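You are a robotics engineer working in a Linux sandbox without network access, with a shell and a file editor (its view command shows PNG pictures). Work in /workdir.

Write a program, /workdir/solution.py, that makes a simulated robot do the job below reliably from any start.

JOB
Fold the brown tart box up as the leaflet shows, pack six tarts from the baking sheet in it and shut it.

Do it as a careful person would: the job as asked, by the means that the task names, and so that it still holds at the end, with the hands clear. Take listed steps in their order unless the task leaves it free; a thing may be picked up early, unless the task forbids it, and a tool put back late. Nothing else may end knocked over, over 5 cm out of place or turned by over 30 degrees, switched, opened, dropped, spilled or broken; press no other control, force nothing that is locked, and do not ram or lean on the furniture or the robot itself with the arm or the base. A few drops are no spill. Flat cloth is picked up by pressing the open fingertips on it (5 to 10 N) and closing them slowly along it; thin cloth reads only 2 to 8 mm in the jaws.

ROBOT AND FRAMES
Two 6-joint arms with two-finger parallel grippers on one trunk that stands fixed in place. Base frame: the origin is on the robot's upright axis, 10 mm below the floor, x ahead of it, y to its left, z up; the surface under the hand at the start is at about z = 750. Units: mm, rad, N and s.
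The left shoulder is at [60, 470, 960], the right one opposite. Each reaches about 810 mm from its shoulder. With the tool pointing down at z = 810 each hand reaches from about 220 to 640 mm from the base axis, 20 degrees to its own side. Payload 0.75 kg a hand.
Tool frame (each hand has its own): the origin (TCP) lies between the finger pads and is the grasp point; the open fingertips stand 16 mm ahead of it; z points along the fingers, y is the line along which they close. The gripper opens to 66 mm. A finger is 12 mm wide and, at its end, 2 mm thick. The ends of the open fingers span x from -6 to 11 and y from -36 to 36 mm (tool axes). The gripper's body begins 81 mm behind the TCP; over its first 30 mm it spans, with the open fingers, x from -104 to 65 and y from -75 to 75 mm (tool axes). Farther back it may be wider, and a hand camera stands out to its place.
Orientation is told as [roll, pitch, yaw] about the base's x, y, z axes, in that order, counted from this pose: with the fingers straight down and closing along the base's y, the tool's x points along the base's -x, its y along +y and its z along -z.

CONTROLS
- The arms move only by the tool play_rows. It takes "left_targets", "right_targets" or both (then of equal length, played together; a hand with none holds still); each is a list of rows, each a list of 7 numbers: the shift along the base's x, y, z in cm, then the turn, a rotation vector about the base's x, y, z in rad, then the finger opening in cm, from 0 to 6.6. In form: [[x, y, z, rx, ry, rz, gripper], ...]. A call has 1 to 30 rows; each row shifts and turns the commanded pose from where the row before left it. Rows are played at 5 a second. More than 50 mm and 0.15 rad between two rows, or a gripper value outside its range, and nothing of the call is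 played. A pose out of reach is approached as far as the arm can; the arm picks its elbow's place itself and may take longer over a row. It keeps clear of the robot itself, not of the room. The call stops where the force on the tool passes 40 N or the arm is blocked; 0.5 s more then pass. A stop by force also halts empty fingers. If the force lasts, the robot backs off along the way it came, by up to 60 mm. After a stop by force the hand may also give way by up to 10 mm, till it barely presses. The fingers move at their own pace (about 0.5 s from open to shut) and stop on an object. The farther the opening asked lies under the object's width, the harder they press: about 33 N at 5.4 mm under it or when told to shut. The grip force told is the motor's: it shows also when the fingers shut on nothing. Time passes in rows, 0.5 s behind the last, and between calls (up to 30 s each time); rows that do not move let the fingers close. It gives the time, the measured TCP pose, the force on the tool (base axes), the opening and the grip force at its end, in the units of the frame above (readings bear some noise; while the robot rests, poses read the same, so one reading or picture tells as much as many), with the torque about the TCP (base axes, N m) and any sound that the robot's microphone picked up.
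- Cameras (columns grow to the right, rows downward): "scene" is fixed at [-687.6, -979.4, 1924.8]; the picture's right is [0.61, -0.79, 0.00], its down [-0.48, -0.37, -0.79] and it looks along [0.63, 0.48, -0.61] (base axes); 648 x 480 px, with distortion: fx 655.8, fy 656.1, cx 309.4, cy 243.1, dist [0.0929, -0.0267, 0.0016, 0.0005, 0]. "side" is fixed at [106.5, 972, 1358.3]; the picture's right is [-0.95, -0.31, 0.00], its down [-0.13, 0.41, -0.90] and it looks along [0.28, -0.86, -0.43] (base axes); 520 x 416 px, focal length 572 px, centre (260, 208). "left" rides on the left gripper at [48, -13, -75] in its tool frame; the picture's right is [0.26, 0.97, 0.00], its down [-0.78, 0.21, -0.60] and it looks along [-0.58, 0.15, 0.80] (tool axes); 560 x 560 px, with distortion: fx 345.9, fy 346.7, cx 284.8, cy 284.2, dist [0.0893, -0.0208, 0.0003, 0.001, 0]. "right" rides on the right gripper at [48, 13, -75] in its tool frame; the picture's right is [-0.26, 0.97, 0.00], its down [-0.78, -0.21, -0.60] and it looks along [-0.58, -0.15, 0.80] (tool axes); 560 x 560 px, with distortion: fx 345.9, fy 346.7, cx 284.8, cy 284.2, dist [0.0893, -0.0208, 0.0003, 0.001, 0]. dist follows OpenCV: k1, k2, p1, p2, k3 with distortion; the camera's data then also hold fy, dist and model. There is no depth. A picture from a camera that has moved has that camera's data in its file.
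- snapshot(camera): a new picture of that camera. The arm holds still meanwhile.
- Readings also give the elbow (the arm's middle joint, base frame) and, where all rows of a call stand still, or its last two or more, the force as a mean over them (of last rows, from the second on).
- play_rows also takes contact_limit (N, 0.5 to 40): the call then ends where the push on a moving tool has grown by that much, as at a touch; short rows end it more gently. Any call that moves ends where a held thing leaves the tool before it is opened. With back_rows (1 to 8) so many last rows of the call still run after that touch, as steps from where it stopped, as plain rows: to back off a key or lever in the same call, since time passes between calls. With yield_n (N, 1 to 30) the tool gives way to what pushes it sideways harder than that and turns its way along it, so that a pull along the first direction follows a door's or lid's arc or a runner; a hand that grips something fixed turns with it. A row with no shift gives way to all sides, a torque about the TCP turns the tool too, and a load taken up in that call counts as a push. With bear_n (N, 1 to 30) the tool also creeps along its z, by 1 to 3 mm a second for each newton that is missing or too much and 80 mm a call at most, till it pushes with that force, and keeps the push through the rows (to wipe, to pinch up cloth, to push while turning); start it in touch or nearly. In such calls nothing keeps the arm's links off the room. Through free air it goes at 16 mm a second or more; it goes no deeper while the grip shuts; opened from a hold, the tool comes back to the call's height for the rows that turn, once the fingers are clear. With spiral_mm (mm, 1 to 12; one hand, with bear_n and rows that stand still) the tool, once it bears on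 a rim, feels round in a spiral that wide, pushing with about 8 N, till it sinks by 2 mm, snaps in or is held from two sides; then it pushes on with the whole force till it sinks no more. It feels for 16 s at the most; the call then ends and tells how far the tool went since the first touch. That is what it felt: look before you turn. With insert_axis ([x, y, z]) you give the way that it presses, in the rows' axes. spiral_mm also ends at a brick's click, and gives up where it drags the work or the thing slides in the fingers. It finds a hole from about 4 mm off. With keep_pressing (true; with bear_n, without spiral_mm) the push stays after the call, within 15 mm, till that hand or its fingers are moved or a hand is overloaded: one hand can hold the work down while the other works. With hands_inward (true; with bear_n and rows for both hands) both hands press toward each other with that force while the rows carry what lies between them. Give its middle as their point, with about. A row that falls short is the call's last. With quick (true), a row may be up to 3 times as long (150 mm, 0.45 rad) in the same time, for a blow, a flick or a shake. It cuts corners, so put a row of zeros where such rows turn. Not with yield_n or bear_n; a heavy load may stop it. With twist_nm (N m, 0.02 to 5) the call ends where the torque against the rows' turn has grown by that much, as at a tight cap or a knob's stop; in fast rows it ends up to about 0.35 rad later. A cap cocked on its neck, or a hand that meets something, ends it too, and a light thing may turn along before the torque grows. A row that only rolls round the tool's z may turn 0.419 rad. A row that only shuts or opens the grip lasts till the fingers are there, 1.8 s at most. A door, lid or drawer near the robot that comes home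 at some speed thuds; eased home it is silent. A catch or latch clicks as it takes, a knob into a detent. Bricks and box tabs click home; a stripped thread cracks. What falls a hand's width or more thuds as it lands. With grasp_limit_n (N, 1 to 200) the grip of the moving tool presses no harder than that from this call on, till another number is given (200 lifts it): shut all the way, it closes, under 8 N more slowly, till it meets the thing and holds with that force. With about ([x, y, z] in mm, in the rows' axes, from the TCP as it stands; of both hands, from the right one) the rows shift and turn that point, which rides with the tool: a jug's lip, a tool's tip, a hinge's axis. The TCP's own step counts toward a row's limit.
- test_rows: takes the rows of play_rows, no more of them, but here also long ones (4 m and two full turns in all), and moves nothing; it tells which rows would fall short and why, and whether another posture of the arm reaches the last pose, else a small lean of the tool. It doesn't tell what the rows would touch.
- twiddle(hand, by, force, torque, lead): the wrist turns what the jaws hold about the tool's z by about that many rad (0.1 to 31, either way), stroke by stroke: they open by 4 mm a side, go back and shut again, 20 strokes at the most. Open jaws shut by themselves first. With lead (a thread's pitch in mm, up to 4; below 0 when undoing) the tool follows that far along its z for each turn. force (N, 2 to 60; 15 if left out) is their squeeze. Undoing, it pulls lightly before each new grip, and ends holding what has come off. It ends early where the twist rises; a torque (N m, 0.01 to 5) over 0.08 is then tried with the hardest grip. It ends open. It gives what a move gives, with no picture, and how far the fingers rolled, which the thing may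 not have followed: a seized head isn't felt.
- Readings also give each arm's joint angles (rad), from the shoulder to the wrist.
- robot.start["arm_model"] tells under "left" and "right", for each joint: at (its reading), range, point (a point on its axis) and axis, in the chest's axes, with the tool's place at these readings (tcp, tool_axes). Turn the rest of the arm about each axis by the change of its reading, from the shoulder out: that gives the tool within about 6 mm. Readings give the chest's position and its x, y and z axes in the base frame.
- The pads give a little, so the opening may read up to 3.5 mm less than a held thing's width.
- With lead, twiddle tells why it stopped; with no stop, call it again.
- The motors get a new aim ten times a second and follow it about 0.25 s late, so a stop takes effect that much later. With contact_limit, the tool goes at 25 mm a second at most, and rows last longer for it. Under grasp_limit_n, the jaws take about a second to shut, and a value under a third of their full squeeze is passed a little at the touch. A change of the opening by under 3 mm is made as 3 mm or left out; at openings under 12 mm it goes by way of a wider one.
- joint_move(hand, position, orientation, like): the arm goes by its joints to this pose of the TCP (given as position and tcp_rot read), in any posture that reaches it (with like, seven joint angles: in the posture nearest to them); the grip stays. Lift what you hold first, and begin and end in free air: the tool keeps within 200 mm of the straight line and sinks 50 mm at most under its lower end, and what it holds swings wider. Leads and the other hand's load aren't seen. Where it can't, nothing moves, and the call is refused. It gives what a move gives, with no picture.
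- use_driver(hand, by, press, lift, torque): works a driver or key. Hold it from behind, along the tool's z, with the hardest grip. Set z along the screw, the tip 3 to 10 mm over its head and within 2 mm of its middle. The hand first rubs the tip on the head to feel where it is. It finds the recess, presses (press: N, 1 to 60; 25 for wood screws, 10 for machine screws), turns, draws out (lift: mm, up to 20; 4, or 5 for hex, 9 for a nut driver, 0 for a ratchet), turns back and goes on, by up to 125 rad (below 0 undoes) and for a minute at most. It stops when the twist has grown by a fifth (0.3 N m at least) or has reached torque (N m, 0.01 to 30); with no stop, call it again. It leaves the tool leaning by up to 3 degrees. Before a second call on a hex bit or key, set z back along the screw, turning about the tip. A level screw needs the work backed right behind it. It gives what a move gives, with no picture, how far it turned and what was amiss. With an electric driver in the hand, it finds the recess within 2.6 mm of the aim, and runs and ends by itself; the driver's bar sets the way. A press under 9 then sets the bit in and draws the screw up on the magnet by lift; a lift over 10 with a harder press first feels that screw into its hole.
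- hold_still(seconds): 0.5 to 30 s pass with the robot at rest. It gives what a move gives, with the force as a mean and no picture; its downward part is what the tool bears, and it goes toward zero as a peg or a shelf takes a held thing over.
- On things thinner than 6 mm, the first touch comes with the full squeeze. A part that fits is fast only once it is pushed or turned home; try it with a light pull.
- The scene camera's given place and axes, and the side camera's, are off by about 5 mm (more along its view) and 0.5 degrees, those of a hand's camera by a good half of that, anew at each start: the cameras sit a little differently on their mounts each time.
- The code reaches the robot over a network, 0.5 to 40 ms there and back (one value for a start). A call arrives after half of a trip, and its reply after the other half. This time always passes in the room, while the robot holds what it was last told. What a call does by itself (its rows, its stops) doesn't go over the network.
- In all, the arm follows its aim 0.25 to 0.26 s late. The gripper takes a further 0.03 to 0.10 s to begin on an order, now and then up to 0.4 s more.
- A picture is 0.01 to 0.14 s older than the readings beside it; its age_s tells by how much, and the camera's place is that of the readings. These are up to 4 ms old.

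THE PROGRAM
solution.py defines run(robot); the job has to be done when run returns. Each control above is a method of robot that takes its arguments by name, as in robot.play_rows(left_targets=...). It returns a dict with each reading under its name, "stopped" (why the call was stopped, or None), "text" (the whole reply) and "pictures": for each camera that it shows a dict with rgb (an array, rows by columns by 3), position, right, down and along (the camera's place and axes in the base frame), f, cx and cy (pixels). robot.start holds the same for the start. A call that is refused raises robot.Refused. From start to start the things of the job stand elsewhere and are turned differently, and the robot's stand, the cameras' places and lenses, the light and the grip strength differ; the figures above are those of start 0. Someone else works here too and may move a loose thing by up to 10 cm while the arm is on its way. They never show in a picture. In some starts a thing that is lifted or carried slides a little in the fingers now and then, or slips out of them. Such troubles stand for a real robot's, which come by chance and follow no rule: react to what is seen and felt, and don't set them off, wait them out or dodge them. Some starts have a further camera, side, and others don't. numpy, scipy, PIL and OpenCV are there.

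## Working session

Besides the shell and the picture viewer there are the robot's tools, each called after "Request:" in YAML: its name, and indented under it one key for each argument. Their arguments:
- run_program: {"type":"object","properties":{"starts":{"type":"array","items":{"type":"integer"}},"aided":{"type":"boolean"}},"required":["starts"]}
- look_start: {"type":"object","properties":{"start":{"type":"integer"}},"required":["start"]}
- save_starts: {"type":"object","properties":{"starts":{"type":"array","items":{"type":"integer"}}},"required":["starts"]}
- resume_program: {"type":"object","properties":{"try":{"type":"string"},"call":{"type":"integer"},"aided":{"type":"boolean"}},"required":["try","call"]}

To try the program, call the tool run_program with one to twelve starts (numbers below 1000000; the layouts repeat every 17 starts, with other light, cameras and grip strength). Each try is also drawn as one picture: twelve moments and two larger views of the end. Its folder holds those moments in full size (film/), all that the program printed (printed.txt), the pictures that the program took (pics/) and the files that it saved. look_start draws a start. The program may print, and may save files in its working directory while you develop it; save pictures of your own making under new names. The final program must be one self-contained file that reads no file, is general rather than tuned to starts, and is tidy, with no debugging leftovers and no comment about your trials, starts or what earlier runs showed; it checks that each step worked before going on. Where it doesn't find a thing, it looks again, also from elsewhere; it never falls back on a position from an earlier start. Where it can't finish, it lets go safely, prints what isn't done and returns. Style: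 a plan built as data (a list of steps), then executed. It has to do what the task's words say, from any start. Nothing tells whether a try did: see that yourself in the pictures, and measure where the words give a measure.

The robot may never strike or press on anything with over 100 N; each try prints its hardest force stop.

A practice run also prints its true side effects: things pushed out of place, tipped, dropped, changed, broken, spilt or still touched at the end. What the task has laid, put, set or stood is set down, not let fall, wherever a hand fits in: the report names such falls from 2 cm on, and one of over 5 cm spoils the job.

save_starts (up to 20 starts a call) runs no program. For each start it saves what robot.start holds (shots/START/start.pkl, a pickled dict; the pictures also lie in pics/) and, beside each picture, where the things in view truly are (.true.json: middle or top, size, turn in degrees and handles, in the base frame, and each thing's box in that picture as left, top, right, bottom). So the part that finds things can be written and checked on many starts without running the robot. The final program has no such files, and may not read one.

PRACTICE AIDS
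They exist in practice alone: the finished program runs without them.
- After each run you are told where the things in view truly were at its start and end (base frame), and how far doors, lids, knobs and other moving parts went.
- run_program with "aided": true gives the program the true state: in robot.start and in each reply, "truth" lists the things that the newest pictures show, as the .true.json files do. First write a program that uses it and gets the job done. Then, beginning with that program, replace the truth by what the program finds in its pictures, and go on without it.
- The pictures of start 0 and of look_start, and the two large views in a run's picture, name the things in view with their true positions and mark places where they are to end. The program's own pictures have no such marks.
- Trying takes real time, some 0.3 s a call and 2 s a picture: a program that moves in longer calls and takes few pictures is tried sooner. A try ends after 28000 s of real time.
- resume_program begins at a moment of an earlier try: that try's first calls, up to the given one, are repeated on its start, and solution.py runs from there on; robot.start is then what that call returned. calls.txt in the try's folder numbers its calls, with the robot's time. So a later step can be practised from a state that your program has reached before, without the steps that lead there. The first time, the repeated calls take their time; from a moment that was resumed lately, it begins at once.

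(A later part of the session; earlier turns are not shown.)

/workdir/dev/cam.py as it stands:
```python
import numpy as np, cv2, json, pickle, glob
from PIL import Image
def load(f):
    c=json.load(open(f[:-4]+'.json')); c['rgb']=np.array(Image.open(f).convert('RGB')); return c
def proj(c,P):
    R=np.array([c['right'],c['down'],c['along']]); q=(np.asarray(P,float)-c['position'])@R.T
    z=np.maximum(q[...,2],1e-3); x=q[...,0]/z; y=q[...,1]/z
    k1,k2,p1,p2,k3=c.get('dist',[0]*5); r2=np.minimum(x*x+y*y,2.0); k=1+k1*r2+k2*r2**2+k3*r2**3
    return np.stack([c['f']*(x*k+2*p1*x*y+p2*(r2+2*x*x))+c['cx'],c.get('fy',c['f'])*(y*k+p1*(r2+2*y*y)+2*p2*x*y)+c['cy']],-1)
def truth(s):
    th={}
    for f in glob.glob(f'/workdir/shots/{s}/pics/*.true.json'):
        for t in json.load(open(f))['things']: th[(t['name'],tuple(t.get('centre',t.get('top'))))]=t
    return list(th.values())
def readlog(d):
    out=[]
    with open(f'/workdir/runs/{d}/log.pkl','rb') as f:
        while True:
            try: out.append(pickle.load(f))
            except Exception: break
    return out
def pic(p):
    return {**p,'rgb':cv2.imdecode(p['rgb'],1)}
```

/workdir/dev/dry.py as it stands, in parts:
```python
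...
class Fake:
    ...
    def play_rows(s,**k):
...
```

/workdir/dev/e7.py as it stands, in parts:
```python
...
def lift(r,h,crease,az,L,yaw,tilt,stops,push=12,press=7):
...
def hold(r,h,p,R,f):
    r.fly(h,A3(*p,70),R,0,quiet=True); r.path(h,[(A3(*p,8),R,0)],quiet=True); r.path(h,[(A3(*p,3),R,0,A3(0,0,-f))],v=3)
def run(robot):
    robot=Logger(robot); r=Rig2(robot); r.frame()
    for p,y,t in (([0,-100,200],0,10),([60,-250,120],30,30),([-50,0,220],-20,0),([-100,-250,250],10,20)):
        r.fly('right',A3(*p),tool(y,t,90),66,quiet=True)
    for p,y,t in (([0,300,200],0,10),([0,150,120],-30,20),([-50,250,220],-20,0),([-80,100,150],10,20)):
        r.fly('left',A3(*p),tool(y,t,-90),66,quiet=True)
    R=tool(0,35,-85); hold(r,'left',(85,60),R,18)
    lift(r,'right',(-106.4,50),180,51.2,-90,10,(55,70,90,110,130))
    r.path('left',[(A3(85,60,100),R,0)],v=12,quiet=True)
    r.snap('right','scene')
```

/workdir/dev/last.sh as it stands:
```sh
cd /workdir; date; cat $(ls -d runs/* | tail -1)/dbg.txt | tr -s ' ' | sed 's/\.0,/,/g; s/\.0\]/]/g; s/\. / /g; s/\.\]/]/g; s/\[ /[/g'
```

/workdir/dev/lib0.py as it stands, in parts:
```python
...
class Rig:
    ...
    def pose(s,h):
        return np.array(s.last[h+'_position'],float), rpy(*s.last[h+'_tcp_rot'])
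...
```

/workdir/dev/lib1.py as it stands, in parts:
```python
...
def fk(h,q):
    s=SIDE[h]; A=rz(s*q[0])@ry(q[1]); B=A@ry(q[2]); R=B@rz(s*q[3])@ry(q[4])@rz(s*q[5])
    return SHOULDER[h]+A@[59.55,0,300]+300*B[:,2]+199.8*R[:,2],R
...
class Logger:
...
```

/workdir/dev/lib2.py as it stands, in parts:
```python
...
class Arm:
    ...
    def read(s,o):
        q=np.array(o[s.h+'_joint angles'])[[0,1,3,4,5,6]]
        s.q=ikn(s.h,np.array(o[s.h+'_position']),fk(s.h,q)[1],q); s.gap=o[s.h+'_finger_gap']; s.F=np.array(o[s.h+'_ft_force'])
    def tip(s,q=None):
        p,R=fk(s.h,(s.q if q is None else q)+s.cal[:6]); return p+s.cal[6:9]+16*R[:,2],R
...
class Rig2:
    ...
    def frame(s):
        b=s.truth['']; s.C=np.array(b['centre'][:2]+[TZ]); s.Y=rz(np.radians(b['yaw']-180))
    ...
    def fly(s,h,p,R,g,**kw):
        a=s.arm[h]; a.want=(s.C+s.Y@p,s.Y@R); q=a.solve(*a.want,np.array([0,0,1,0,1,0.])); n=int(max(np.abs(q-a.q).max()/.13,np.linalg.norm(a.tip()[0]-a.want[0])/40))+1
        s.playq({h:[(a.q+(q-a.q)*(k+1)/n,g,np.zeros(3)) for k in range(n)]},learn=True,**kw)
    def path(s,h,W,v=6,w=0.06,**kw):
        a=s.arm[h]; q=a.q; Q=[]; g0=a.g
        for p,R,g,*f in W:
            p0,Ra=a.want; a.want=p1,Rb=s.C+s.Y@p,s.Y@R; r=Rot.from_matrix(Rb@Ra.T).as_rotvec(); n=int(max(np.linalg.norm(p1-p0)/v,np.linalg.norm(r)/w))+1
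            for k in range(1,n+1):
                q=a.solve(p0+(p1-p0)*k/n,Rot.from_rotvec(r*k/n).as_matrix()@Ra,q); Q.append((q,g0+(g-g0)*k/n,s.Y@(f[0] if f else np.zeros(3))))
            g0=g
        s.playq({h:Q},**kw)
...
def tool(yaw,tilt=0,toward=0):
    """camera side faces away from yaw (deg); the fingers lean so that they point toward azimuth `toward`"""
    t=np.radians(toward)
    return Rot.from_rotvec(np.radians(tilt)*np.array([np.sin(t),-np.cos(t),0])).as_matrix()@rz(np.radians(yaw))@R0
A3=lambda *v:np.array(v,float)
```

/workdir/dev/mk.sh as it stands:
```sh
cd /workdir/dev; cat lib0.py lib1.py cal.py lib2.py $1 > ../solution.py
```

```bash
cd /workdir; sh dev/last.sh | cut -c1-700
```

```text
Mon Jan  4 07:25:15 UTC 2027
{'stopped': None, 'text': 'every row is in reach', 'every row is in reach': '', 'truth': [{'name': 'brown tart box', 'centre': [398, -130, 742], 'size': [213, 163, 3], 'yaw': -178, 'tilt': 0, 'foot_top_z': [740, 743]}, {'name': 'tart', 'centre': [463, 313, 754], 'size': [53, 52, 20], 'yaw': 78, 'tilt': 0, 'foot_top_z': [744, 764]}, {'name': 'brown tart box inside', 'top': [398, -132, 743], 'size': [186, 126], 'yaw': -178.0}, {'name': 'tart', 'centre': [568, 272, 754], 'size': [53, 52, 20], 'yaw': 41, 'tilt': 0, 'foot_top_z': [744, 764]}, {'name': 'tart', 'centre': [594, 202, 754], 'size': [53, 52, 20], 'yaw': -33, 'tilt': 0, 'foot_top_z': [744, 764]}, {'name': 'tart', 'centre': [543, 341, 75
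{'stopped': None, 'text': "right hand would fall short: row 2 (row 2: the arm would meet the robot's body; short by 106.0 mm and 0.0 rad; no clear posture reaches the last pose from here)", 'right hand would fall short': "row 2 (row 2: the arm would meet the robot's body; short by 106.0 mm and 0.0 rad; no clear posture reaches the last pose from here)", 'truth': [{'name': 'brown tart box', 'centre': [398, -130, 742], 'size': [213, 163, 3], 'yaw': -178, 'tilt': 0, 'foot_top_z': [740, 743]}, {'name': 'tart', 'centre': [463, 313, 754], 'size': [53, 52, 20], 'yaw': 78, 'tilt': 0, 'foot_top_z': [744, 764]}, {'name': 'brown tart box inside', 'top': [398, -132, 743], 'size': [186, 126], 'yaw': -178
-100 0 [(740, 242.0), (755, 234.0), (770, 204.0), (785, 200.0), (800, 194.0), (830, 188.0), (860, 62.0), (900, 62.0)]
-100 90 [(740, 250.0), (755, 236.0), (770, 236.0), (785, 234.0), (800, 228.0), (830, 216.0), (860, 62.0), (900, 62.0)]
-250 0 [(740, 242.0), (755, 232.0), (770, 204.0), (785, 198.0), (800, 192.0), (830, 188.0), (860, 62.0), (900, 62.0)]
-250 90 [(740, 250.0), (755, 236.0), (770, 236.0), (785, 234.0), (800, 228.0), (830, 216.0), (860, 62.0), (900, 62.0)]
```

View /workdir/pics/a.jpg

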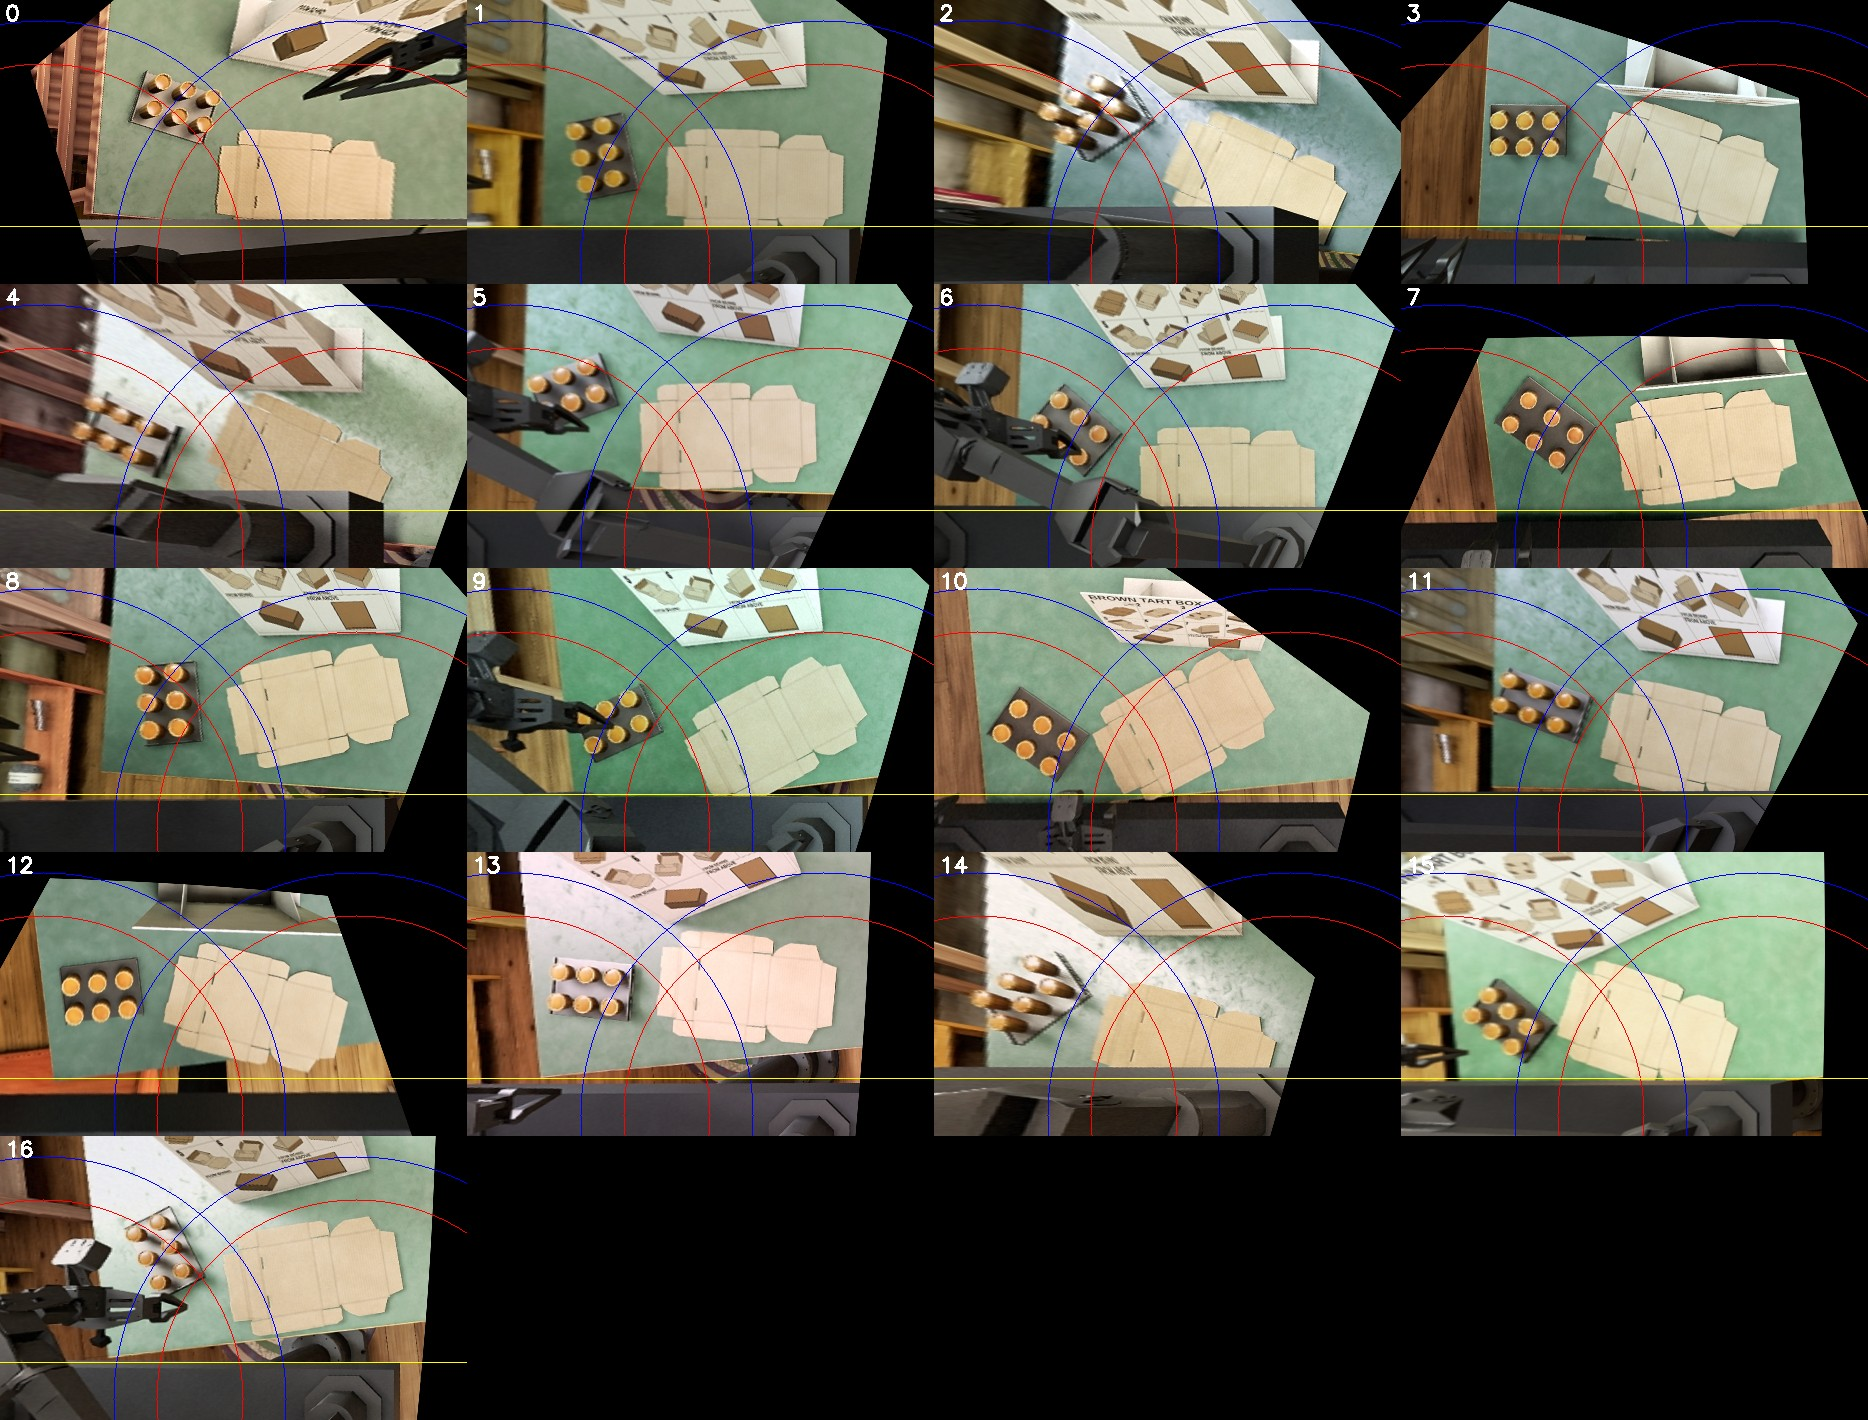

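```bash
cd /workdir
python3 - <<'E'
s=open('/workdir/dev/e7.py').read()
s=s.replace("R=tool(0,35,-85); hold(r,'left',(85,60),R,18)","drag(r,'right',A3(0,-60,3),A3(-50,0,0)); R=tool(0,25,-70); hold(r,'left',(-90,50),R,18)").replace("lift(r,'right',(-106.4,50),180,51.2,-90,10,","lift(r,'right',(106.4,40),0,51.2,-90,10,").replace("A3(85,60,100)","A3(-90,50,100)")
s=s.replace("def run(","""def drag(r,h,p,d):
    R=tool(0); f=A3(0,0,-8)
    r.fly(h,p+[0,0,60],R,66,quiet=True); r.path(h,[(p+[0,0,6],R,66),(p,R,66,f)]); r.path(h,[(p+d,R,66,f)]); r.path(h,[(p+d+[0,0,30],R,66),(p+d+[50,-80,120],R,66)],v=12); r.frame()
def run(""")
open('/workdir/dev/e7.py','w').write(s)
E
sh dev/mk.sh e7.py
```

```text
(no output)
```

Request:
run_program:
  starts: [5]
  aided: true

```text
start 5: the program crashed; ended at 36 s after 17 calls; force stops 0; side effects: tart box is still touched; picture: runs/011_start5/film.png
truly, at the start (base frame, mm): brown tart box middle [398.0, -130.0, 742.0], turned -178.0 degrees; tart middle [463.0, 313.0, 754.0], turned 78.0 degrees; brown tart box inside top [398.0, -132.0, 743.0], turned -178.0 degrees; tart middle [568.0, 272.0, 754.0], turned 41.0 degrees; tart middle [594.0, 202.0, 754.0], turned -33.0 degrees; tart middle [543.0, 341.0, 754.0], turned 115.0 degrees; tart middle [515.0, 173.0, 754.0], turned -70.0 degrees; tart middle [489.0, 243.0, 754.0], turned 4.0 degrees; brown tart box front wall middle [395.0, -23.0, 742.0], turned to -0.0 degrees (shut 90.0, open 0.0); brown tart box wall top middle [394.0, 6.0, 742.0], turned to -0.0 degrees (shut 90.0, open 0.0); brown tart box inner wall middle [393.0, 34.0, 742.0], turned to -0.0 degrees (shut 90.0, open 0.0); brown tart box right front ear middle [263.0, -27.0,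 742.0], turned to -0.0 degrees (shut 90.0, open 0.0); brown tart box right side middle [266.0, -134.0, 742.0], turned to 0.0 degrees (shut 90.0, open 0.0); baking sheet middle [529.0, 257.0, 745.0], turned 20.0 degrees; brown tart box left front ear middle [527.0, -19.0, 742.0], turned to -0.0 degrees (shut 90.0, open 0.0); brown tart box left side middle [530.0, -126.0, 742.0], turned to 0.0 degrees (shut 90.0, open 0.0)
truly, at the end (base frame, mm): brown tart box middle [365.0, -131.0, 742.0], turned -177.0 degrees; tart middle [463.0, 313.0, 754.0], turned 78.0 degrees; brown tart box inside top [365.0, -133.0, 743.0], turned -177.0 degrees; tart middle [568.0, 272.0, 754.0], turned 41.0 degrees; tart middle [594.0, 202.0, 754.0], turned -33.0 degrees; tart middle [543.0, 341.0, 754.0], turned 115.0 degrees; tart middle [515.0, 173.0, 754.0], turned -70.0 degrees; tart middle [489.0, 243.0, 754.0], turned 4.0 degrees; brown tart box right front ear middle [227.0, -31.0, 742.0], turned to 0.0 degrees (shut 90.0, open 0.0); brown tart box right side middle [233.0, -139.0, 742.0], turned to 0.0 degrees (shut 90.0, open 0.0); brown tart box front wall middle [359.0, -24.0, 742.0], turned to 0.0 degrees (shut 90.0, open 0.0); brown tart box wall top middle [357.0, 4.0, 742.0], turned to 0.0 degrees (shut 90.0, open 0.0); brown tart box inner wall middle [356.0, 33.0, 742.0], turned to 0.0 degrees (shut 90.0, open 0.0); brown tart box back wall middle [371.0, -239.0, 742.0], turned to 0.0 degrees (shut 90.0, open 0.0); brown tart box lid middle [377.0, -340.0, 742.0], turned to -0.0 degrees (shut 90.0, open 0.0); brown tart box right back ear middle [239.0, -245.0, 742.0], turned to 0.0 degrees (shut 90.0, open 0.0)
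truly, parts that move: brown tart box front wall turns from 90 (shut) to 0 (open) degrees: -0 at the start, -0 to -0 on the way, 0 at the end; brown tart box wall top turns from 90 (shut) to 0 (open) degrees: -0 at the start, -0 to -0 on the way, 0 at the end; brown tart box inner wall turns from 90 (shut) to 0 (open) degrees: -0 at the start, -0 to -0 on the way, 0 at the end; brown tart box right front ear turns from 90 (shut) to 0 (open) degrees: -0 at the start, -0 to -0 on the way, 0 at the end; brown tart box right side turns from 90 (shut) to 0 (open) degrees: 0 at the start, 0 to 0 on the way, 0 at the end; brown tart box left front ear turns from 90 (shut) to 0 (open) degrees: -0 at the start, -0 to -0 on the way, -0 at the end; brown tart box left side turns from 90 (shut) to 0 (open) degrees: 0 at the start, 0 to 0 on the way, 0 at the end; brown tart box back wall turns from 90 (shut) to 0 (open) degrees: -0 at the start, -0 to -0 on the way, 0 at the end
Traceback (most recent call last):
  File "solution.py", line 189, in run
    lift(r,'right',(106.4,40),0,51.2,-90,10,(55,70,90,110,130))
    ~~~~^^^^^^^^^^^^^^^^^^^^^^^^^^^^^^^^^^^^^^^^^^^^^^^^^^^^^^^
  File "solution.py", line 166, in lift
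    r.fly(h,*at(L+7,70)[:3],quiet=True); r.path(h,[at(L+7,8)],quiet=True); r.path(h,[at(L+7,0,-Z*press)],v=3)
    ~~~~~^^^^^^^^^^^^^^^^^^^^^^^^^^^^^^
  File "solution.py", line 139, in fly
    a=s.arm[h]; a.want=(s.C+s.Y@p,s.Y@R); q=a.solve(*a.want,np.array([0,0,1,0,1,0.])); n=int(max(np.abs(q-a.q).max()/.13,np.linalg.norm(a.tip()[0]-a.want[0])/40))+1
                                            ~~~~~~~^^^^^^^^^^^^^^^^^^^^^^^^^^^^^^^^^^
  File "solution.py", line 91, in solve
    def solve(s,p,R,near): return ikn(s.h,p-16*R[:,2]-s.cal[6:9],R,near)-s.cal[:6]
                                  ~~~^^^^^^^^^^^^^^^^^^^^^^^^^^^^^^^^^^^
  File "solution.py", line 75, in ikn
    if q is None: raise ValueError('out of reach')
                  ^^^^^^^^^^^^^^^^^^^^^^^^^^^^^^^^
ValueError: out of reach
```

```bash
cd /workdir; sh dev/last.sh | cut -c1-200
```

```text
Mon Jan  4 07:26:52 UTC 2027
#12 r [-3.7 -61.2 1.9] e [-3.7 -1.2 -1.1] F [-2 -2 11] g 65.7 0.0 box [398, -130, 742] -178.0 t0 
#13 r [-47.3 -64.1 2 ] e [2.7 -4.1 -1 ] F [7 4 -2] g 65.9 0.1 box [366, -132, 742] -177.0 t0 
#14 r [0.3 -140.3 122.9] e [0.3 -0.3 -0.1] F [1 0 -5] g 65.9 0.1 box [365, -132, 742] -177.0 t0 
#17 l [-88.3 51.9 4.5] e [1.7 1.9 1.5] F [-3 8 19] g 0.0 26.0 box [365, -131, 742] -177.0 t0 
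```

```bash
cd /workdir; python3 - <<'E'
s=open('/workdir/dev/e7.py').read()
s=s.replace("A3(-50,0,0)); R=tool(0,25,-70)","A3(-60,-30,0)); R=tool(0,25,-70)").replace("f=A3(0,0,-8)","f=A3(0,0,-14)")
s=s.replace(",v=12); r.frame()",",v=12)\n    if type(r.robot._r).__name__=='Fake': r.truth['']['centre']=list(r.truth['']['centre']+d*.8)\n    r.frame()")
open('/workdir/dev/e7.py','w').write(s)
E
sh dev/mk.sh e7.py; python3 dev/dry.py 5
```

```text
ok 45 calls 74 s
```

Request:
run_program:
  starts: [5]
  aided: true

```text
start 5: the program ran to its end; ended at 93 s after 45 calls; force stops 0; side effects: none; picture: runs/012_start5/film.png
truly, at the start (base frame, mm): brown tart box middle [398.0, -130.0, 742.0], turned -178.0 degrees; tart middle [463.0, 313.0, 754.0], turned 78.0 degrees; brown tart box inside top [398.0, -132.0, 743.0], turned -178.0 degrees; tart middle [568.0, 272.0, 754.0], turned 41.0 degrees; tart middle [594.0, 202.0, 754.0], turned -33.0 degrees; tart middle [543.0, 341.0, 754.0], turned 115.0 degrees; tart middle [515.0, 173.0, 754.0], turned -70.0 degrees; tart middle [489.0, 243.0, 754.0], turned 4.0 degrees; brown tart box front wall middle [395.0, -23.0, 742.0], turned to -0.0 degrees (shut 90.0, open 0.0); brown tart box wall top middle [394.0, 6.0, 742.0], turned to -0.0 degrees (shut 90.0, open 0.0); brown tart box inner wall middle [393.0, 34.0, 742.0], turned to -0.0 degrees (shut 90.0, open 0.0); brown tart box right front ear middle [263.0, -27.0, 742.0], turned to -0.0 degrees (shut 90.0, open 0.0); brown tart box right side middle [266.0, -134.0, 742.0], turned to 0.0 degrees (shut 90.0, open 0.0); baking sheet middle [529.0, 257.0, 745.0], turned 20.0 degrees; brown tart box left front ear middle [527.0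, -19.0, 742.0], turned to -0.0 degrees (shut 90.0, open 0.0); brown tart box left side middle [530.0, -126.0, 742.0], turned to 0.0 degrees (shut 90.0, open 0.0)
truly, at the end (base frame, mm): brown tart box middle [339.0, -150.0, 742.0], turned -175.0 degrees; tart middle [463.0, 313.0, 754.0], turned 78.0 degrees; brown tart box inside top [339.0, -152.0, 743.0], turned -175.0 degrees; tart middle [568.0, 272.0, 754.0], turned 41.0 degrees; tart middle [594.0, 202.0, 754.0], turned -33.0 degrees; tart middle [543.0, 341.0, 754.0], turned 115.0 degrees; tart middle [515.0, 173.0, 754.0], turned -70.0 degrees; tart middle [489.0, 243.0, 754.0], turned 4.0 degrees; brown tart box left side middle [471.0, -138.0, 742.0], turned to 0.3 degrees (shut 90.0, open 0.0); brown tart box right front ear middle [197.0, -56.0, 742.0], turned to 0.0 degrees (shut 90.0, open 0.0); brown tart box front wall middle [329.0, -43.0, 742.0], turned to 0.1 degrees (shut 90.0, open 0.0); brown tart box right side middle [207.0, -163.0, 742.0], turned to 0.1 degrees (shut 90.0, open 0.0); brown tart box left front ear middle [460.0, -31.0, 742.0], turned to 0.2 degrees (shut 90.0, open 0.0); brown tart box wall top middle [326.0, -15.0, 742.0], turned to -0.1 degrees (shut 90.0, open 0.0); brown tart box inner wall middle [323.0, 13.0, 742.0], turned to -0.0 degrees (shut 90.0, open 0.0); brown tart box left back ear middle [481.0, -244.0, 742.0], turned to 0.1 degrees (shut 90.0, open 0.0)
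truly, parts that move: brown tart box front wall turns from 90 (shut) to 0 (open) degrees: -0 at the start, -0 to 0.1 on the way, 0.1 at the end; brown tart box wall top turns from 90 (shut) to 0 (open) degrees: -0 at the start, -0.1 to -0 on the way, -0.1 at the end; brown tart box inner wall turns from 90 (shut) to 0 (open) degrees: -0 at the start, -0 to -0 on the way, -0 at the end; brown tart box right front ear turns from 90 (shut) to 0 (open) degrees: -0 at the start, -0 to -0 on the way, 0 at the end; brown tart box right side turns from 90 (shut) to 0 (open) degrees: 0 at the start, 0 to 0.1 on the way, 0.1 at the end; brown tart box left front ear turns from 90 (shut) to 0 (open) degrees: -0 at the start, -0 to 0.2 on the way, 0.2 at the end; brown tart box left side turns from 90 (shut) to 0 (open) degrees: 0 at the start, 0 to 6.5 on the way, 0.3 at the end; brown tart box back wall turns from 90 (shut) to 0 (open) degrees: -0 at the start, -0 to -0 on the way, 0 at the end
```

```bash
cd /workdir; sh dev/last.sh | cut -c1-200
```

```text
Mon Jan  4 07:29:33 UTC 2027
#12 r [-1.4 -63.1 2.2] e [-1.4 -3.1 -0.8] F [-3 -3 20] g 65.3 0.1 box [398, -130, 742] -178.0 t0 
#13 r [-59 -90.6 2 ] e [1 -0.6 -1 ] F [8 5 -0] g 65.9 0.0 box [356, -151, 742] -177.0 t0 
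#14 r [-8.6 -170.4 123.5] e [1.4 -0.4 0.5] F [0 1 -6] g 65.9 0.1 box [355, -151, 742] -177.0 t0 
#17 l [-88.3 51.1 4.7] e [1.7 1.1 1.7] F [-2 5 18] g 0.0 25.5 box [355, -151, 742] -177.0 t0 
#20 r [134.6 37.3 4.7] e [-0.5 -2.7 -0.5] F [-15 -11 12] g 59.0 0.0 box [355, -151, 742] -177.0 t0 
#21 r [108.1 55.3 7.3] e [-20 15.3 2.1] F [27 9 -1] g 62.2 7.0 box [339, -148, 742] -173.0 t0 
#22 r [108.2 56.1 10 ] e [-19.8 16.1 0.3] F [9 -1 -6] g 61.3 4.7 box [339, -148, 742] -172.0 t0 LS=2
#23 r [107.9 55.6 13.6] e [-19.6 15.6 -0.5] F [20 6 -5] g 61.7 6.2 box [339, -148, 743] -172.0 t1 LS=4
#24 r [107.2 52.6 21.7] e [-18.2 12.6 -1.1] F [27 12 -4] g 61.9 5.9 box [338, -149, 745] -173.0 t2 LS=6
#25 r [106.9 51.4 25.2] e [-15.1 11.4 -5.8] F [22 8 -5] g 61.5 5.6 box [338, -150, 747] -173.0 t3 LS=6
#26 r [105.8 48.9 33.3] e [-11.2 8.9 -5.1] F [26 13 -3] g 61.7 5.3 box [337, -151, 750] -174.0 t5 LS=6
#28 snap box [337, -151, 750] -174.0 t5 LS=6
#29 r [101 40 37] e [-0.7 -0 -2.6] F [16 11 -4] g 60.1 0.1 box [338, -151, 742] -174.0 t0 
#30 r [119.6 39.9 15.3] e [2.5 -0.1 -0.6] F [-14 -9 3] g 60.1 0.1 box [338, -151, 742] -174.0 t0 
#31 r [91.8 39.9 42.8] e [-0.5 -0.1 -2.1] F [14 10 -4] g 60.1 0.1 box [338, -151, 742] -174.0 t0 
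#32 r [113.3 39.5 26.1] e [0 -0.5 0.1] F [-13 -9 2] g 60.1 0.1 box [338, -151, 742] -174.0 t0 
#33 r [77.8 41 45 ] e [-0.6 1 -2.9] F [13 10 -3] g 60.1 0.1 box [338, -151, 742] -174.0 t0 
#34 r [113.5 39.8 25.3] e [0.2 -0.2 -0.7] F [-14 -9 2] g 60.1 0.0 box [338, -151, 742] -174.0 t0 
#35 r [63.8 40.6 45.1] e [-0.4 0.6 -0.9] F [12 9 -4] g 60.1 0.0 box [338, -151, 742] -174.0 t0 
#36 r [105.6 40.3 36.9] e [1.1 0.3 -0.4] F [-13 -9 1] g 60.1 0.0 box [338, -151, 742] -174.0 t0 
#37 r [52.2 40.7 38.4] e [0.7 0.7 -0.9] F [12 9 -4] g 60.1 0.0 box [338, -151, 742] -174.0 t0 
#38 r [93.4 40.5 45.8] e [1.1 0.5 0.9] F [-12 -9 0] g 60.1 0.0 box [338, -151, 742] -174.0 t0 
box [338, -151, 742] -174.0 t0 
box [338, -151, 742] -174.0 t0 
box [338, -151, 742] -174.0 t0 
#45 snap box [339, -150, 742] -175.0 t0 
```

```bash
cd /workdir/dev; cat sfit.py; cat kin.py | head -30
```

```text
from kfit2 import *
for s in (5,13,12,7):
    L=readlog(f'003_start{s}'); CM=cmds(L)
    for h in SIDE:
        E=[];Gv=[];Dr=[];Tq=[]
        for i,(n,kw,o) in enumerate(L):
            if h+'_targets' not in kw or len(kw[h+'_targets'])<3 or any(kw[h+'_targets'][-1][:6]): continue
            cm=CM[i][h]; qc=ik(h,*cm[:2]); dq=qc-ik(h,*cm[2:]); q=getq(h,o)
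            P,A,R=frames(h,q); p=fk(h,q)[0]
            E.append(q-qc); Gv.append(grav(h,q)); Dr.append(dq); Tq.append(np.cross(A,p-P)@o[h+'_ft_force']/1000+A@o[h+'_moment'])
        E,Gv,Dr,Tq=map(np.array,(E,Gv,Dr,Tq))
        print(s,h)
        for j in range(6):
            ok=abs(Dr[:,j])>0.006
            A=np.c_[np.ones(len(E)),Gv[:,j],np.sign(Dr[:,j])][ok]
            x=np.linalg.solve(A.T@A+1e-3*np.eye(3),A.T@E[ok,j]); x2=np.linalg.solve(A.T@A+1e-3*np.eye(3),A.T@Tq[ok,j])
            B=np.c_[np.ones(len(E)),Gv[:,j],E[:,j]]; x3=np.linalg.lstsq(B,Tq[:,j],rcond=None)[0]
            if s in(5,13): print('  j',j,'err mrad: const,g,dir',x*1000,'res',np.std(A@x-E[ok,j]).round(4),'| meanG',Gv[:,j].mean().round(2),'| torque',x2,'| tq~(1,g,e)',x3,np.std(B@x3-Tq[:,j]).round(2))
        if s==5 and h=='right': print(np.c_[E*1000,Dr*1000,Tq*10,Gv[:,1:3]*10].round(0).astype(int)[:16])
import numpy as np
from scipy.spatial.transform import Rotation as Rot
import pickle
np.set_printoptions(precision=4, suppress=True, linewidth=200)
for s in (0,5,9):
  d=pickle.load(open(f'/workdir/shots/{s}/start.pkl','rb'))
  for h in ('left','right'):
    m=d['arm_model'][h]
    P=np.array(m['point']+[m['tcp']]); A=np.array(m['axis']+m['tool_axes'])
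    for j in (0,1,3,4,5,6):
        R=Rot.from_rotvec(-m['at'][j]*A[j]/np.linalg.norm(A[j])).as_matrix()
        P[j+1:]=(P[j+1:]-P[j])@R.T+P[j]; A[j+1:]=A[j+1:]@R.T
    print(s,h,P.round(1).tolist(),A.round(3).tolist())
```

```bash
cd /workdir/dev; sed -n 1,40p kfit2.py | cut -c1-220; grep -n "def getq" -A6 *.py | head -20; python3 sfit.py | cut -c1-200 | head -44
```

```text
from kfit import *
def cmds(L):
    o=L[0][2]; c={h:[np.array(o[h+'_position']),rpy(*o[h+'_tcp_rot'])] for h in SIDE}; out=[]
    for n,kw,o in L:
        for h in SIDE:
            for r in kw.get(h+'_targets',[]): c[h]=[c[h][0]+10*np.array(r[:3]),Rot.from_rotvec(r[3:6]).as_matrix()@c[h][1],c[h][0],c[h][1]] if any(r[:6]) else c[h]
        out.append(dict(c))
    return out
if __name__=='__main__':
  G=dict(off=(6,.05),c=(6,.02),b=(6,.02),m=(3,3),mr=(3,.005),B=(3,5),dirb=(6,.02),gain=(6,.03),yaw=(3,.01),link=(6,3),cyc=(12,.02))
  ix={};n=0
  for k,(m,s) in G.items(): ix[k]=slice(n,n+m); n+=m
  for s in (5,13,12,7):
    res=pickle.load(open(f'fits{s}.pkl','rb')); CM=cmds(readlog(f'003_start{s}'))
    for h in ('right',):
        D=[];mm=[]
        for F in res:
            if F['h']!=h: continue
            o=F['last']; p,R=np.array(o[h+'_position']),rpy(*o[h+'_tcp_rot']); c=F['c']; Rc=np.array([c['right'],c['down'],c['along']]).T
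            mm.append(np.r_[R.T@(c['position']-p),Rot.from_matrix(R.T@Rc).as_rotvec()])
        m0=np.mean(mm,0); Rm=Rot.from_rotvec(m0[3:]).as_matrix()
        for F in res:
            if F['h']!=h or F['n']<100 or F['n']<0.75*F['nall']: continue
            c=F['c']; R=np.array([c['right'],c['down'],c['along']]).T@Rm.T; q=ik(h,c['position']-R@m0[:3],R)
            cm=CM[F['i']][h]; dq=ik(h,*cm[:2])-ik(h,*cm[2:])
            Wh=np.linalg.inv(np.linalg.cholesky(F['cov']*1.0+np.diag([.2**2]*3+[.0005**2]*3)))
            D.append((q,grav(h,q),F,Wh,np.tanh(dq/0.003)))
        def err(x):
            out=[];spot=[]
            for q,g,F,Wh,dr in D:
                qq=q+x[ix['off']]+x[ix['c']]*g+x[ix['b']]*np.tanh(g/0.03)+x[ix['dirb']]*dr+x[ix['gain']]*q+x[ix['cyc']][:6]*np.sin(q)+x[ix['cyc']][6:]*np.cos(q)
                p,R=fk(h,qq); l=x[ix['link']]; A=rz(qq[0])@ry(qq[1]); p=p+A@l[:3]+A@ry(qq[2])@l[3:]
                Q=Rot.from_rotvec(x[ix['yaw']]).as_matrix(); p=Q@(p-F['C'])+x[ix['B']]; R=Q@R
                p,R=p+R@(m0[:3]+x[ix['m']]),R@Rot.from_rotvec(x[ix['mr']]).as_matrix()@Rm
                p=p@F['Y']; R=F['Y'].T@R
                out.append(np.r_[p-F['T'][1],Rot.from_matrix(R@F['T'][0]).as_rotvec()])
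                P=F['P'].mean(0); spot.append(p+R@F['T'][0]@(P-F['T'][1])-P)
            return np.array(out),np.array(spot)
        f=lambda x:np.concatenate([d[3]@e for d,e in zip(D,err(x)[0])])
        x0=np.zeros(n)
kfit.py:12:def getq(h,o): return np.array(o[h+'_joint angles'])[[0,1,3,4,5,6]]
kfit.py-13-if __name__=='__main__':
kfit.py-14-  for s in (5,13,12,7):
kfit.py-15-    res=pickle.load(open(f'fits{s}.pkl','rb'))
kfit.py-16-    for h in ('right','left'):
kfit.py-17-        D=[]; e=[];mm=[]
kfit.py-18-        for F in res:
5 left
  j 0 err mrad: const,g,dir [ 0.15  0.   -0.81] res 0.0036 | meanG 0.0 | torque [ 0.31  0.   -0.02] | tq~(1,g,e) [ 0.22  0.   16.45] 0.88
  j 1 err mrad: const,g,dir [ 13.59  -1.19 -12.1 ] res 0.0058 | meanG 7.5 | torque [-0.34  0.13 -0.19] | tq~(1,g,e) [-0.72  0.17 21.86] 0.73
  j 2 err mrad: const,g,dir [12.95 -1.49 -7.61] res 0.0099 | meanG 3.24 | torque [ 3.05 -0.94 -2.08] | tq~(1,g,e) [-10.61   3.13  94.59] 1.63
  j 3 err mrad: const,g,dir [-9.86 30.15 -7.42] res 0.0136 | meanG -0.19 | torque [ 0.07  0.43 -0.03] | tq~(1,g,e) [ 0.05  0.61 -3.37] 0.19
  j 4 err mrad: const,g,dir [-0.46 28.86 -4.12] res 0.0076 | meanG -0.04 | torque [0.57 2.3  1.35] | tq~(1,g,e) [  0.48   4.2  -51.7 ] 1.69
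  j 5 err mrad: const,g,dir [   7.73 -297.75   -3.14] res 0.0169 | meanG -0.01 | torque [ 0.    0.84 -0.02] | tq~(1,g,e) [ 0.01 -0.38 -0.97] 0.05
5 right
  j 0 err mrad: const,g,dir [-3.56  0.   -0.11] res 0.0109 | meanG 0.0 | torque [0.03 0.   0.1 ] | tq~(1,g,e) [ 0.01  0.   -9.96] 0.55
  j 1 err mrad: const,g,dir [-45.45   6.49 -14.48] res 0.0083 | meanG 5.84 | torque [-1.5   0.35 -0.39] | tq~(1,g,e) [ 0.12  0.14 33.69] 0.72
  j 2 err mrad: const,g,dir [ 50.7  -14.36  -9.32] res 0.0142 | meanG 3.09 | torque [ 0.73 -0.16 -2.35] | tq~(1,g,e) [-8.34  2.77 60.41] 1.99
  j 3 err mrad: const,g,dir [ 3.46 44.93 -4.82] res 0.0214 | meanG -0.1 | torque [-0.06  0.02 -0.08] | tq~(1,g,e) [-0.01  0.4  -1.9 ] 0.24
  j 4 err mrad: const,g,dir [ 6.28 16.65 -0.88] res 0.013 | meanG -0.04 | torque [-0.    0.29  0.37] | tq~(1,g,e) [ 0.44  1.41 -5.07] 1.62
  j 5 err mrad: const,g,dir [  2.3  -73.37   2.08] res 0.0226 | meanG -0.0 | torque [0.01 0.05 0.  ] | tq~(1,g,e) [ 0.01 -0.02 -0.17] 0.03
[[  13  -32   -2  -32    5   46  -94   17   22   62  -22  -20    0  -12  -15    3   -2    0   45   29]
 [  14   -2   -7  -21   22   14   80  135 -266  -90  215  189    2    9   36    2   22    0   68   34]
 [   9   13  -36  -29   48   22   35  103 -136   45   -4   87    6   18   37   -2   30    0   89   35]
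 [  11   -7   -3  -27    4   40 -112  -11   58   -4   67 -113  -12    4  -24    2  -21    0   59   24]
 [  -7    0   -8   13   18   -7   21  -41   33  -35  -38  -91    1   -2  -29    0  -17    0   46   31]
 [   1  -20   28  -10  -10    3   16   83 -136   24   35  149    1   12   35    0   24    0   68   33]
 [  12   -5   -1  -36   29   24   53   30  -27   13  -73  169    7   11   35   -2   26   -1   79   36]
 [   1   -2   16    5   -4    2  -29  -30   81  -68  -72 -106    2    0  -31   -1  -18    1   58   29]
 [  -4  -26   35    6  -16   -2   28   35  -79   87   80  -81    9    7   30   -4   17    0   63   32]
 [ -14  -43    7    8   16   16 -215   51    9  -57   72  -69   -1   -6   -7    5    0    0   28   19]
 [ -11    5  -13   26   22    4   50  117 -236  -67  114  -65    6   10   31    1   26    0   74   32]
 [ -13  -21   -1   32    6  -37   26   42   77 -127  -45   85    5  -13  -12   -3    0    0   69   27]
 [ -13  -10    5   29   10  -37  -53  -62   89   86  -88    1    5    1  -26   -1  -14   -1   43   25]
 [  -2  -28   36   -2  -21  -14    7   72 -110   -1  106   93   -7    6   30    5   16    0   65   27]
 [   7   18    0  -24    9    1  -33   -2  -45   23   10   92   -4   20   14   -1   -1    0   69   34]
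 [   6  -17   32  -13  -15    6   50   92  -97   -2   -8  -64   -7   14   39   -1   28    0   83   33]]
13 left
  j 0 err mrad: const,g,dir [5.87 0.   0.15] res 0.0029 | meanG 0.0 | torque [ 0.11  0.   -0.22] | tq~(1,g,e) [   0.67    0.   -101.42] 0.94
  j 1 err mrad: const,g,dir [ 41.14  -3.61 -12.28] res 0.0099 | meanG 8.29 | torque [0.58 0.01 0.39] | tq~(1,g,e) [  2.54  -0.2  -24.78] 0.84
  j 2 err mrad: const,g,dir [280.47 -82.21 -12.65] res 0.0159 | meanG 3.45 | torque [-3.42  1.1  -2.96] | tq~(1,g,e) [-32.81   9.66  63.01] 2.62
  j 3 err mrad: const,g,dir [-21.36  19.37  -5.01] res 0.0115 | meanG -0.15 | torque [ 0.05  0.27 -0.1 ] | tq~(1,g,e) [0.13 0.3  3.2 ] 0.23
  j 4 err mrad: const,g,dir [ 1.49 93.73 -4.14] res 0.014 | meanG 0.14 | torque [ 0.1   0.13 -0.01] | tq~(1,g,e) [ 0.13 -1.48 26.52] 2.53
  j 5 err mrad: const,g,dir [  19.77 -130.04    0.98] res 0.0148 | meanG -0.01 | torque [-0.01 -0.88 -0.01] | tq~(1,g,e) [ 0.   -0.99 -0.89] 0.05
13 right
  j 0 err mrad: const,g,dir [-5.53  0.   -1.62] res 0.0073 | meanG 0.0 | torque [ 0.04  0.   -0.23] | tq~(1,g,e) [ 0.02  0.   -6.21] 0.55
  j 1 err mrad: const,g,dir [-22.06   3.37 -11.34] res 0.0103 | meanG 5.78 | torque [-1.54  0.35 -0.49] | tq~(1,g,e) [-0.5   0.18 33.67] 0.7
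  j 2 err mrad: const,g,dir [ 35.24 -10.79 -11.28] res 0.018 | meanG 2.99 | torque [ 2.07 -0.64 -1.81] | tq~(1,g,e) [-4.86  1.68 31.62] 1.86
  j 3 err mrad: const,g,dir [11.3  60.9  -1.36] res 0.0136 | meanG -0.1 | torque [ 0.03  0.11 -0.01] | tq~(1,g,e) [ 0.04  0.18 -0.77] 0.18
  j 4 err mrad: const,g,dir [13.87 25.88 -5.32] res 0.0167 | meanG -0.09 | torque [0.04 0.   1.12] | tq~(1,g,e) [  0.33  -1.11 -20.73] 1.34
  j 5 err mrad: const,g,dir [  -5.46 -446.49    0.34] res 0.0204 | meanG -0.0 | torque [-0.01  0.58 -0.  ] | tq~(1,g,e) [-0.01  0.78  0.22] 0.03
```

```bash
cd /workdir; cat > dev/e9.py <<'E'
KEY=398; TZ=740.3
def run(robot):
    robot=Logger(robot); r=Rig2(robot); r.frame(); h='right'; a=r.arm[h]; D=[]
    def cmd(qc,tag):
        p,R=fk(h,qc); row=np.r_[(p-a.aim[0])/10,Rot.from_matrix(R@a.aim[1].T).as_rotvec(),0].tolist(); a.aim=(p,R)
        o=robot.play_rows(right_targets=[row,[0]*7,[0]*7]); a.read(o); D.append((tag,qc.copy(),a.q.copy(),a.F.copy(),o['right_moment'],a.tip()[0][2]-TZ))
    def sweep(j,seq,tag):
        q0=a.qc.copy()
        for d in seq:
            q=q0.copy(); q[j]+=d/1000; cmd(q,(tag,j))
    tri=lambda m,s:np.r_[np.arange(0,m,s),np.arange(m,-m,-s),np.arange(-m,1,s)]
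    P=A3(50,-400,0)
    r.fly(h,P+[0,0,80],tool(0),0)
    for j,m,s in ((0,15,3),(1,30,4),(2,24,4),(4,20,4)): sweep(j,tri(m,s),'air')
    r.path(h,[(P+[0,0,4],tool(0),0)])
    sweep(1,np.r_[np.arange(0,48,4),np.arange(48,-30,-4),np.arange(-30,33,4)],'touch'); a.qc[1]+=.030
    for j,m,s in ((0,60,10),(2,30,5),(4,70,10)): sweep(j,tri(m,s),'touch')
    r.path(h,[(P+[0,0,80],tool(0),0)])
    pickle.dump(D,open('D.pkl','wb'))
E
sh dev/mk.sh e9.py; python3 dev/dry.py 5
```

```text
ok 230 calls 257 s
```

Request:
run_program:
  starts: [5]
  aided: true

```text
start 5: the program ran to its end; ended at 263 s after 230 calls; force stops 1, the hardest at 43 N; side effects: none; picture: runs/013_start5/film.png
truly, at the start (base frame, mm): brown tart box middle [398.0, -130.0, 742.0], turned -178.0 degrees; tart middle [463.0, 313.0, 754.0], turned 78.0 degrees; brown tart box inside top [398.0, -132.0, 743.0], turned -178.0 degrees; tart middle [568.0, 272.0, 754.0], turned 41.0 degrees; tart middle [594.0, 202.0, 754.0], turned -33.0 degrees; tart middle [543.0, 341.0, 754.0], turned 115.0 degrees; tart middle [515.0, 173.0, 754.0], turned -70.0 degrees; tart middle [489.0, 243.0, 754.0], turned 4.0 degrees; brown tart box front wall middle [395.0, -23.0, 742.0], turned to -0.0 degrees (shut 90.0, open 0.0); brown tart box wall top middle [394.0, 6.0, 742.0], turned to -0.0 degrees (shut 90.0, open 0.0); brown tart box inner wall middle [393.0, 34.0, 742.0], turned to -0.0 degrees (shut 90.0, open 0.0); brown tart box right front ear middle [263.0, -27.0, 742.0], turned to -0.0 degrees (shut 90.0, open 0.0); brown tart box right side middle [266.0, -134.0, 742.0], turned to 0.0 degrees (shut 90.0, open 0.0); baking sheet middle [529.0, 257.0, 745.0], turned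 20.0 degrees; brown tart box left front ear middle [527.0, -19.0, 742.0], turned to -0.0 degrees (shut 90.0, open 0.0); brown tart box left side middle [530.0, -126.0, 742.0], turned to 0.0 degrees (shut 90.0, open 0.0)
truly, at the end (base frame, mm): brown tart box middle [398.0, -130.0, 742.0], turned -178.0 degrees; tart middle [463.0, 313.0, 754.0], turned 78.0 degrees; brown tart box inside top [398.0, -132.0, 743.0], turned -178.0 degrees; tart middle [568.0, 272.0, 754.0], turned 41.0 degrees; tart middle [594.0, 202.0, 754.0], turned -33.0 degrees; tart middle [543.0, 341.0, 754.0], turned 115.0 degrees; tart middle [515.0, 173.0, 754.0], turned -70.0 degrees; tart middle [489.0, 243.0, 754.0], turned 4.0 degrees; brown tart box lid flap middle [408.0, -437.0, 742.0], turned to 0.0 degrees (shut 90.0, open 0.0); brown tart box lid middle [405.0, -339.0, 742.0], turned to 0.0 degrees (shut 90.0, open 0.0); brown tart box left lid wing middle [526.0, -339.0, 742.0], turned to 0.0 degrees (shut 90.0, open 0.0); brown tart box right lid wing middle [283.0, -347.0, 742.0], turned to 0.0 degrees (shut 90.0, open 0.0); brown tart box back wall middle [401.0, -238.0, 742.0], turned to -0.0 degrees (shut 90.0, open 0.0); baking sheet middle [529.0, 257.0, 745.0], turned 20.0 degrees; brown tart box left back ear middle [533.0, -233.0, 742.0], turned to 0.0 degrees (shut 90.0, open 0.0); brown tart box right back ear middle [269.0, -241.0, 742.0], turned to 0.0 degrees (shut 90.0, open 0.0)
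truly, parts that move: brown tart box front wall turns from 90 (shut) to 0 (open) degrees: -0 at the start, -0 to -0 on the way, -0 at the end; brown tart box wall top turns from 90 (shut) to 0 (open) degrees: -0 at the start, -0 to -0 on the way, -0 at the end; brown tart box inner wall turns from 90 (shut) to 0 (open) degrees: -0 at the start, -0 to -0 on the way, -0 at the end; brown tart box right front ear turns from 90 (shut) to 0 (open) degrees: -0 at the start, -0 to -0 on the way, -0 at the end; brown tart box right side turns from 90 (shut) to 0 (open) degrees: 0 at the start, 0 to 0 on the way, 0 at the end; brown tart box left front ear turns from 90 (shut) to 0 (open) degrees: -0 at the start, -0 to -0 on the way, -0 at the end; brown tart box left side turns from 90 (shut) to 0 (open) degrees: 0 at the start, 0 to 0 on the way, 0 at the end; brown tart box lid flap turns from 90 (shut) to 0 (open) degrees: 0 at the start, 0 to 0 on the way, 0 at the end
```

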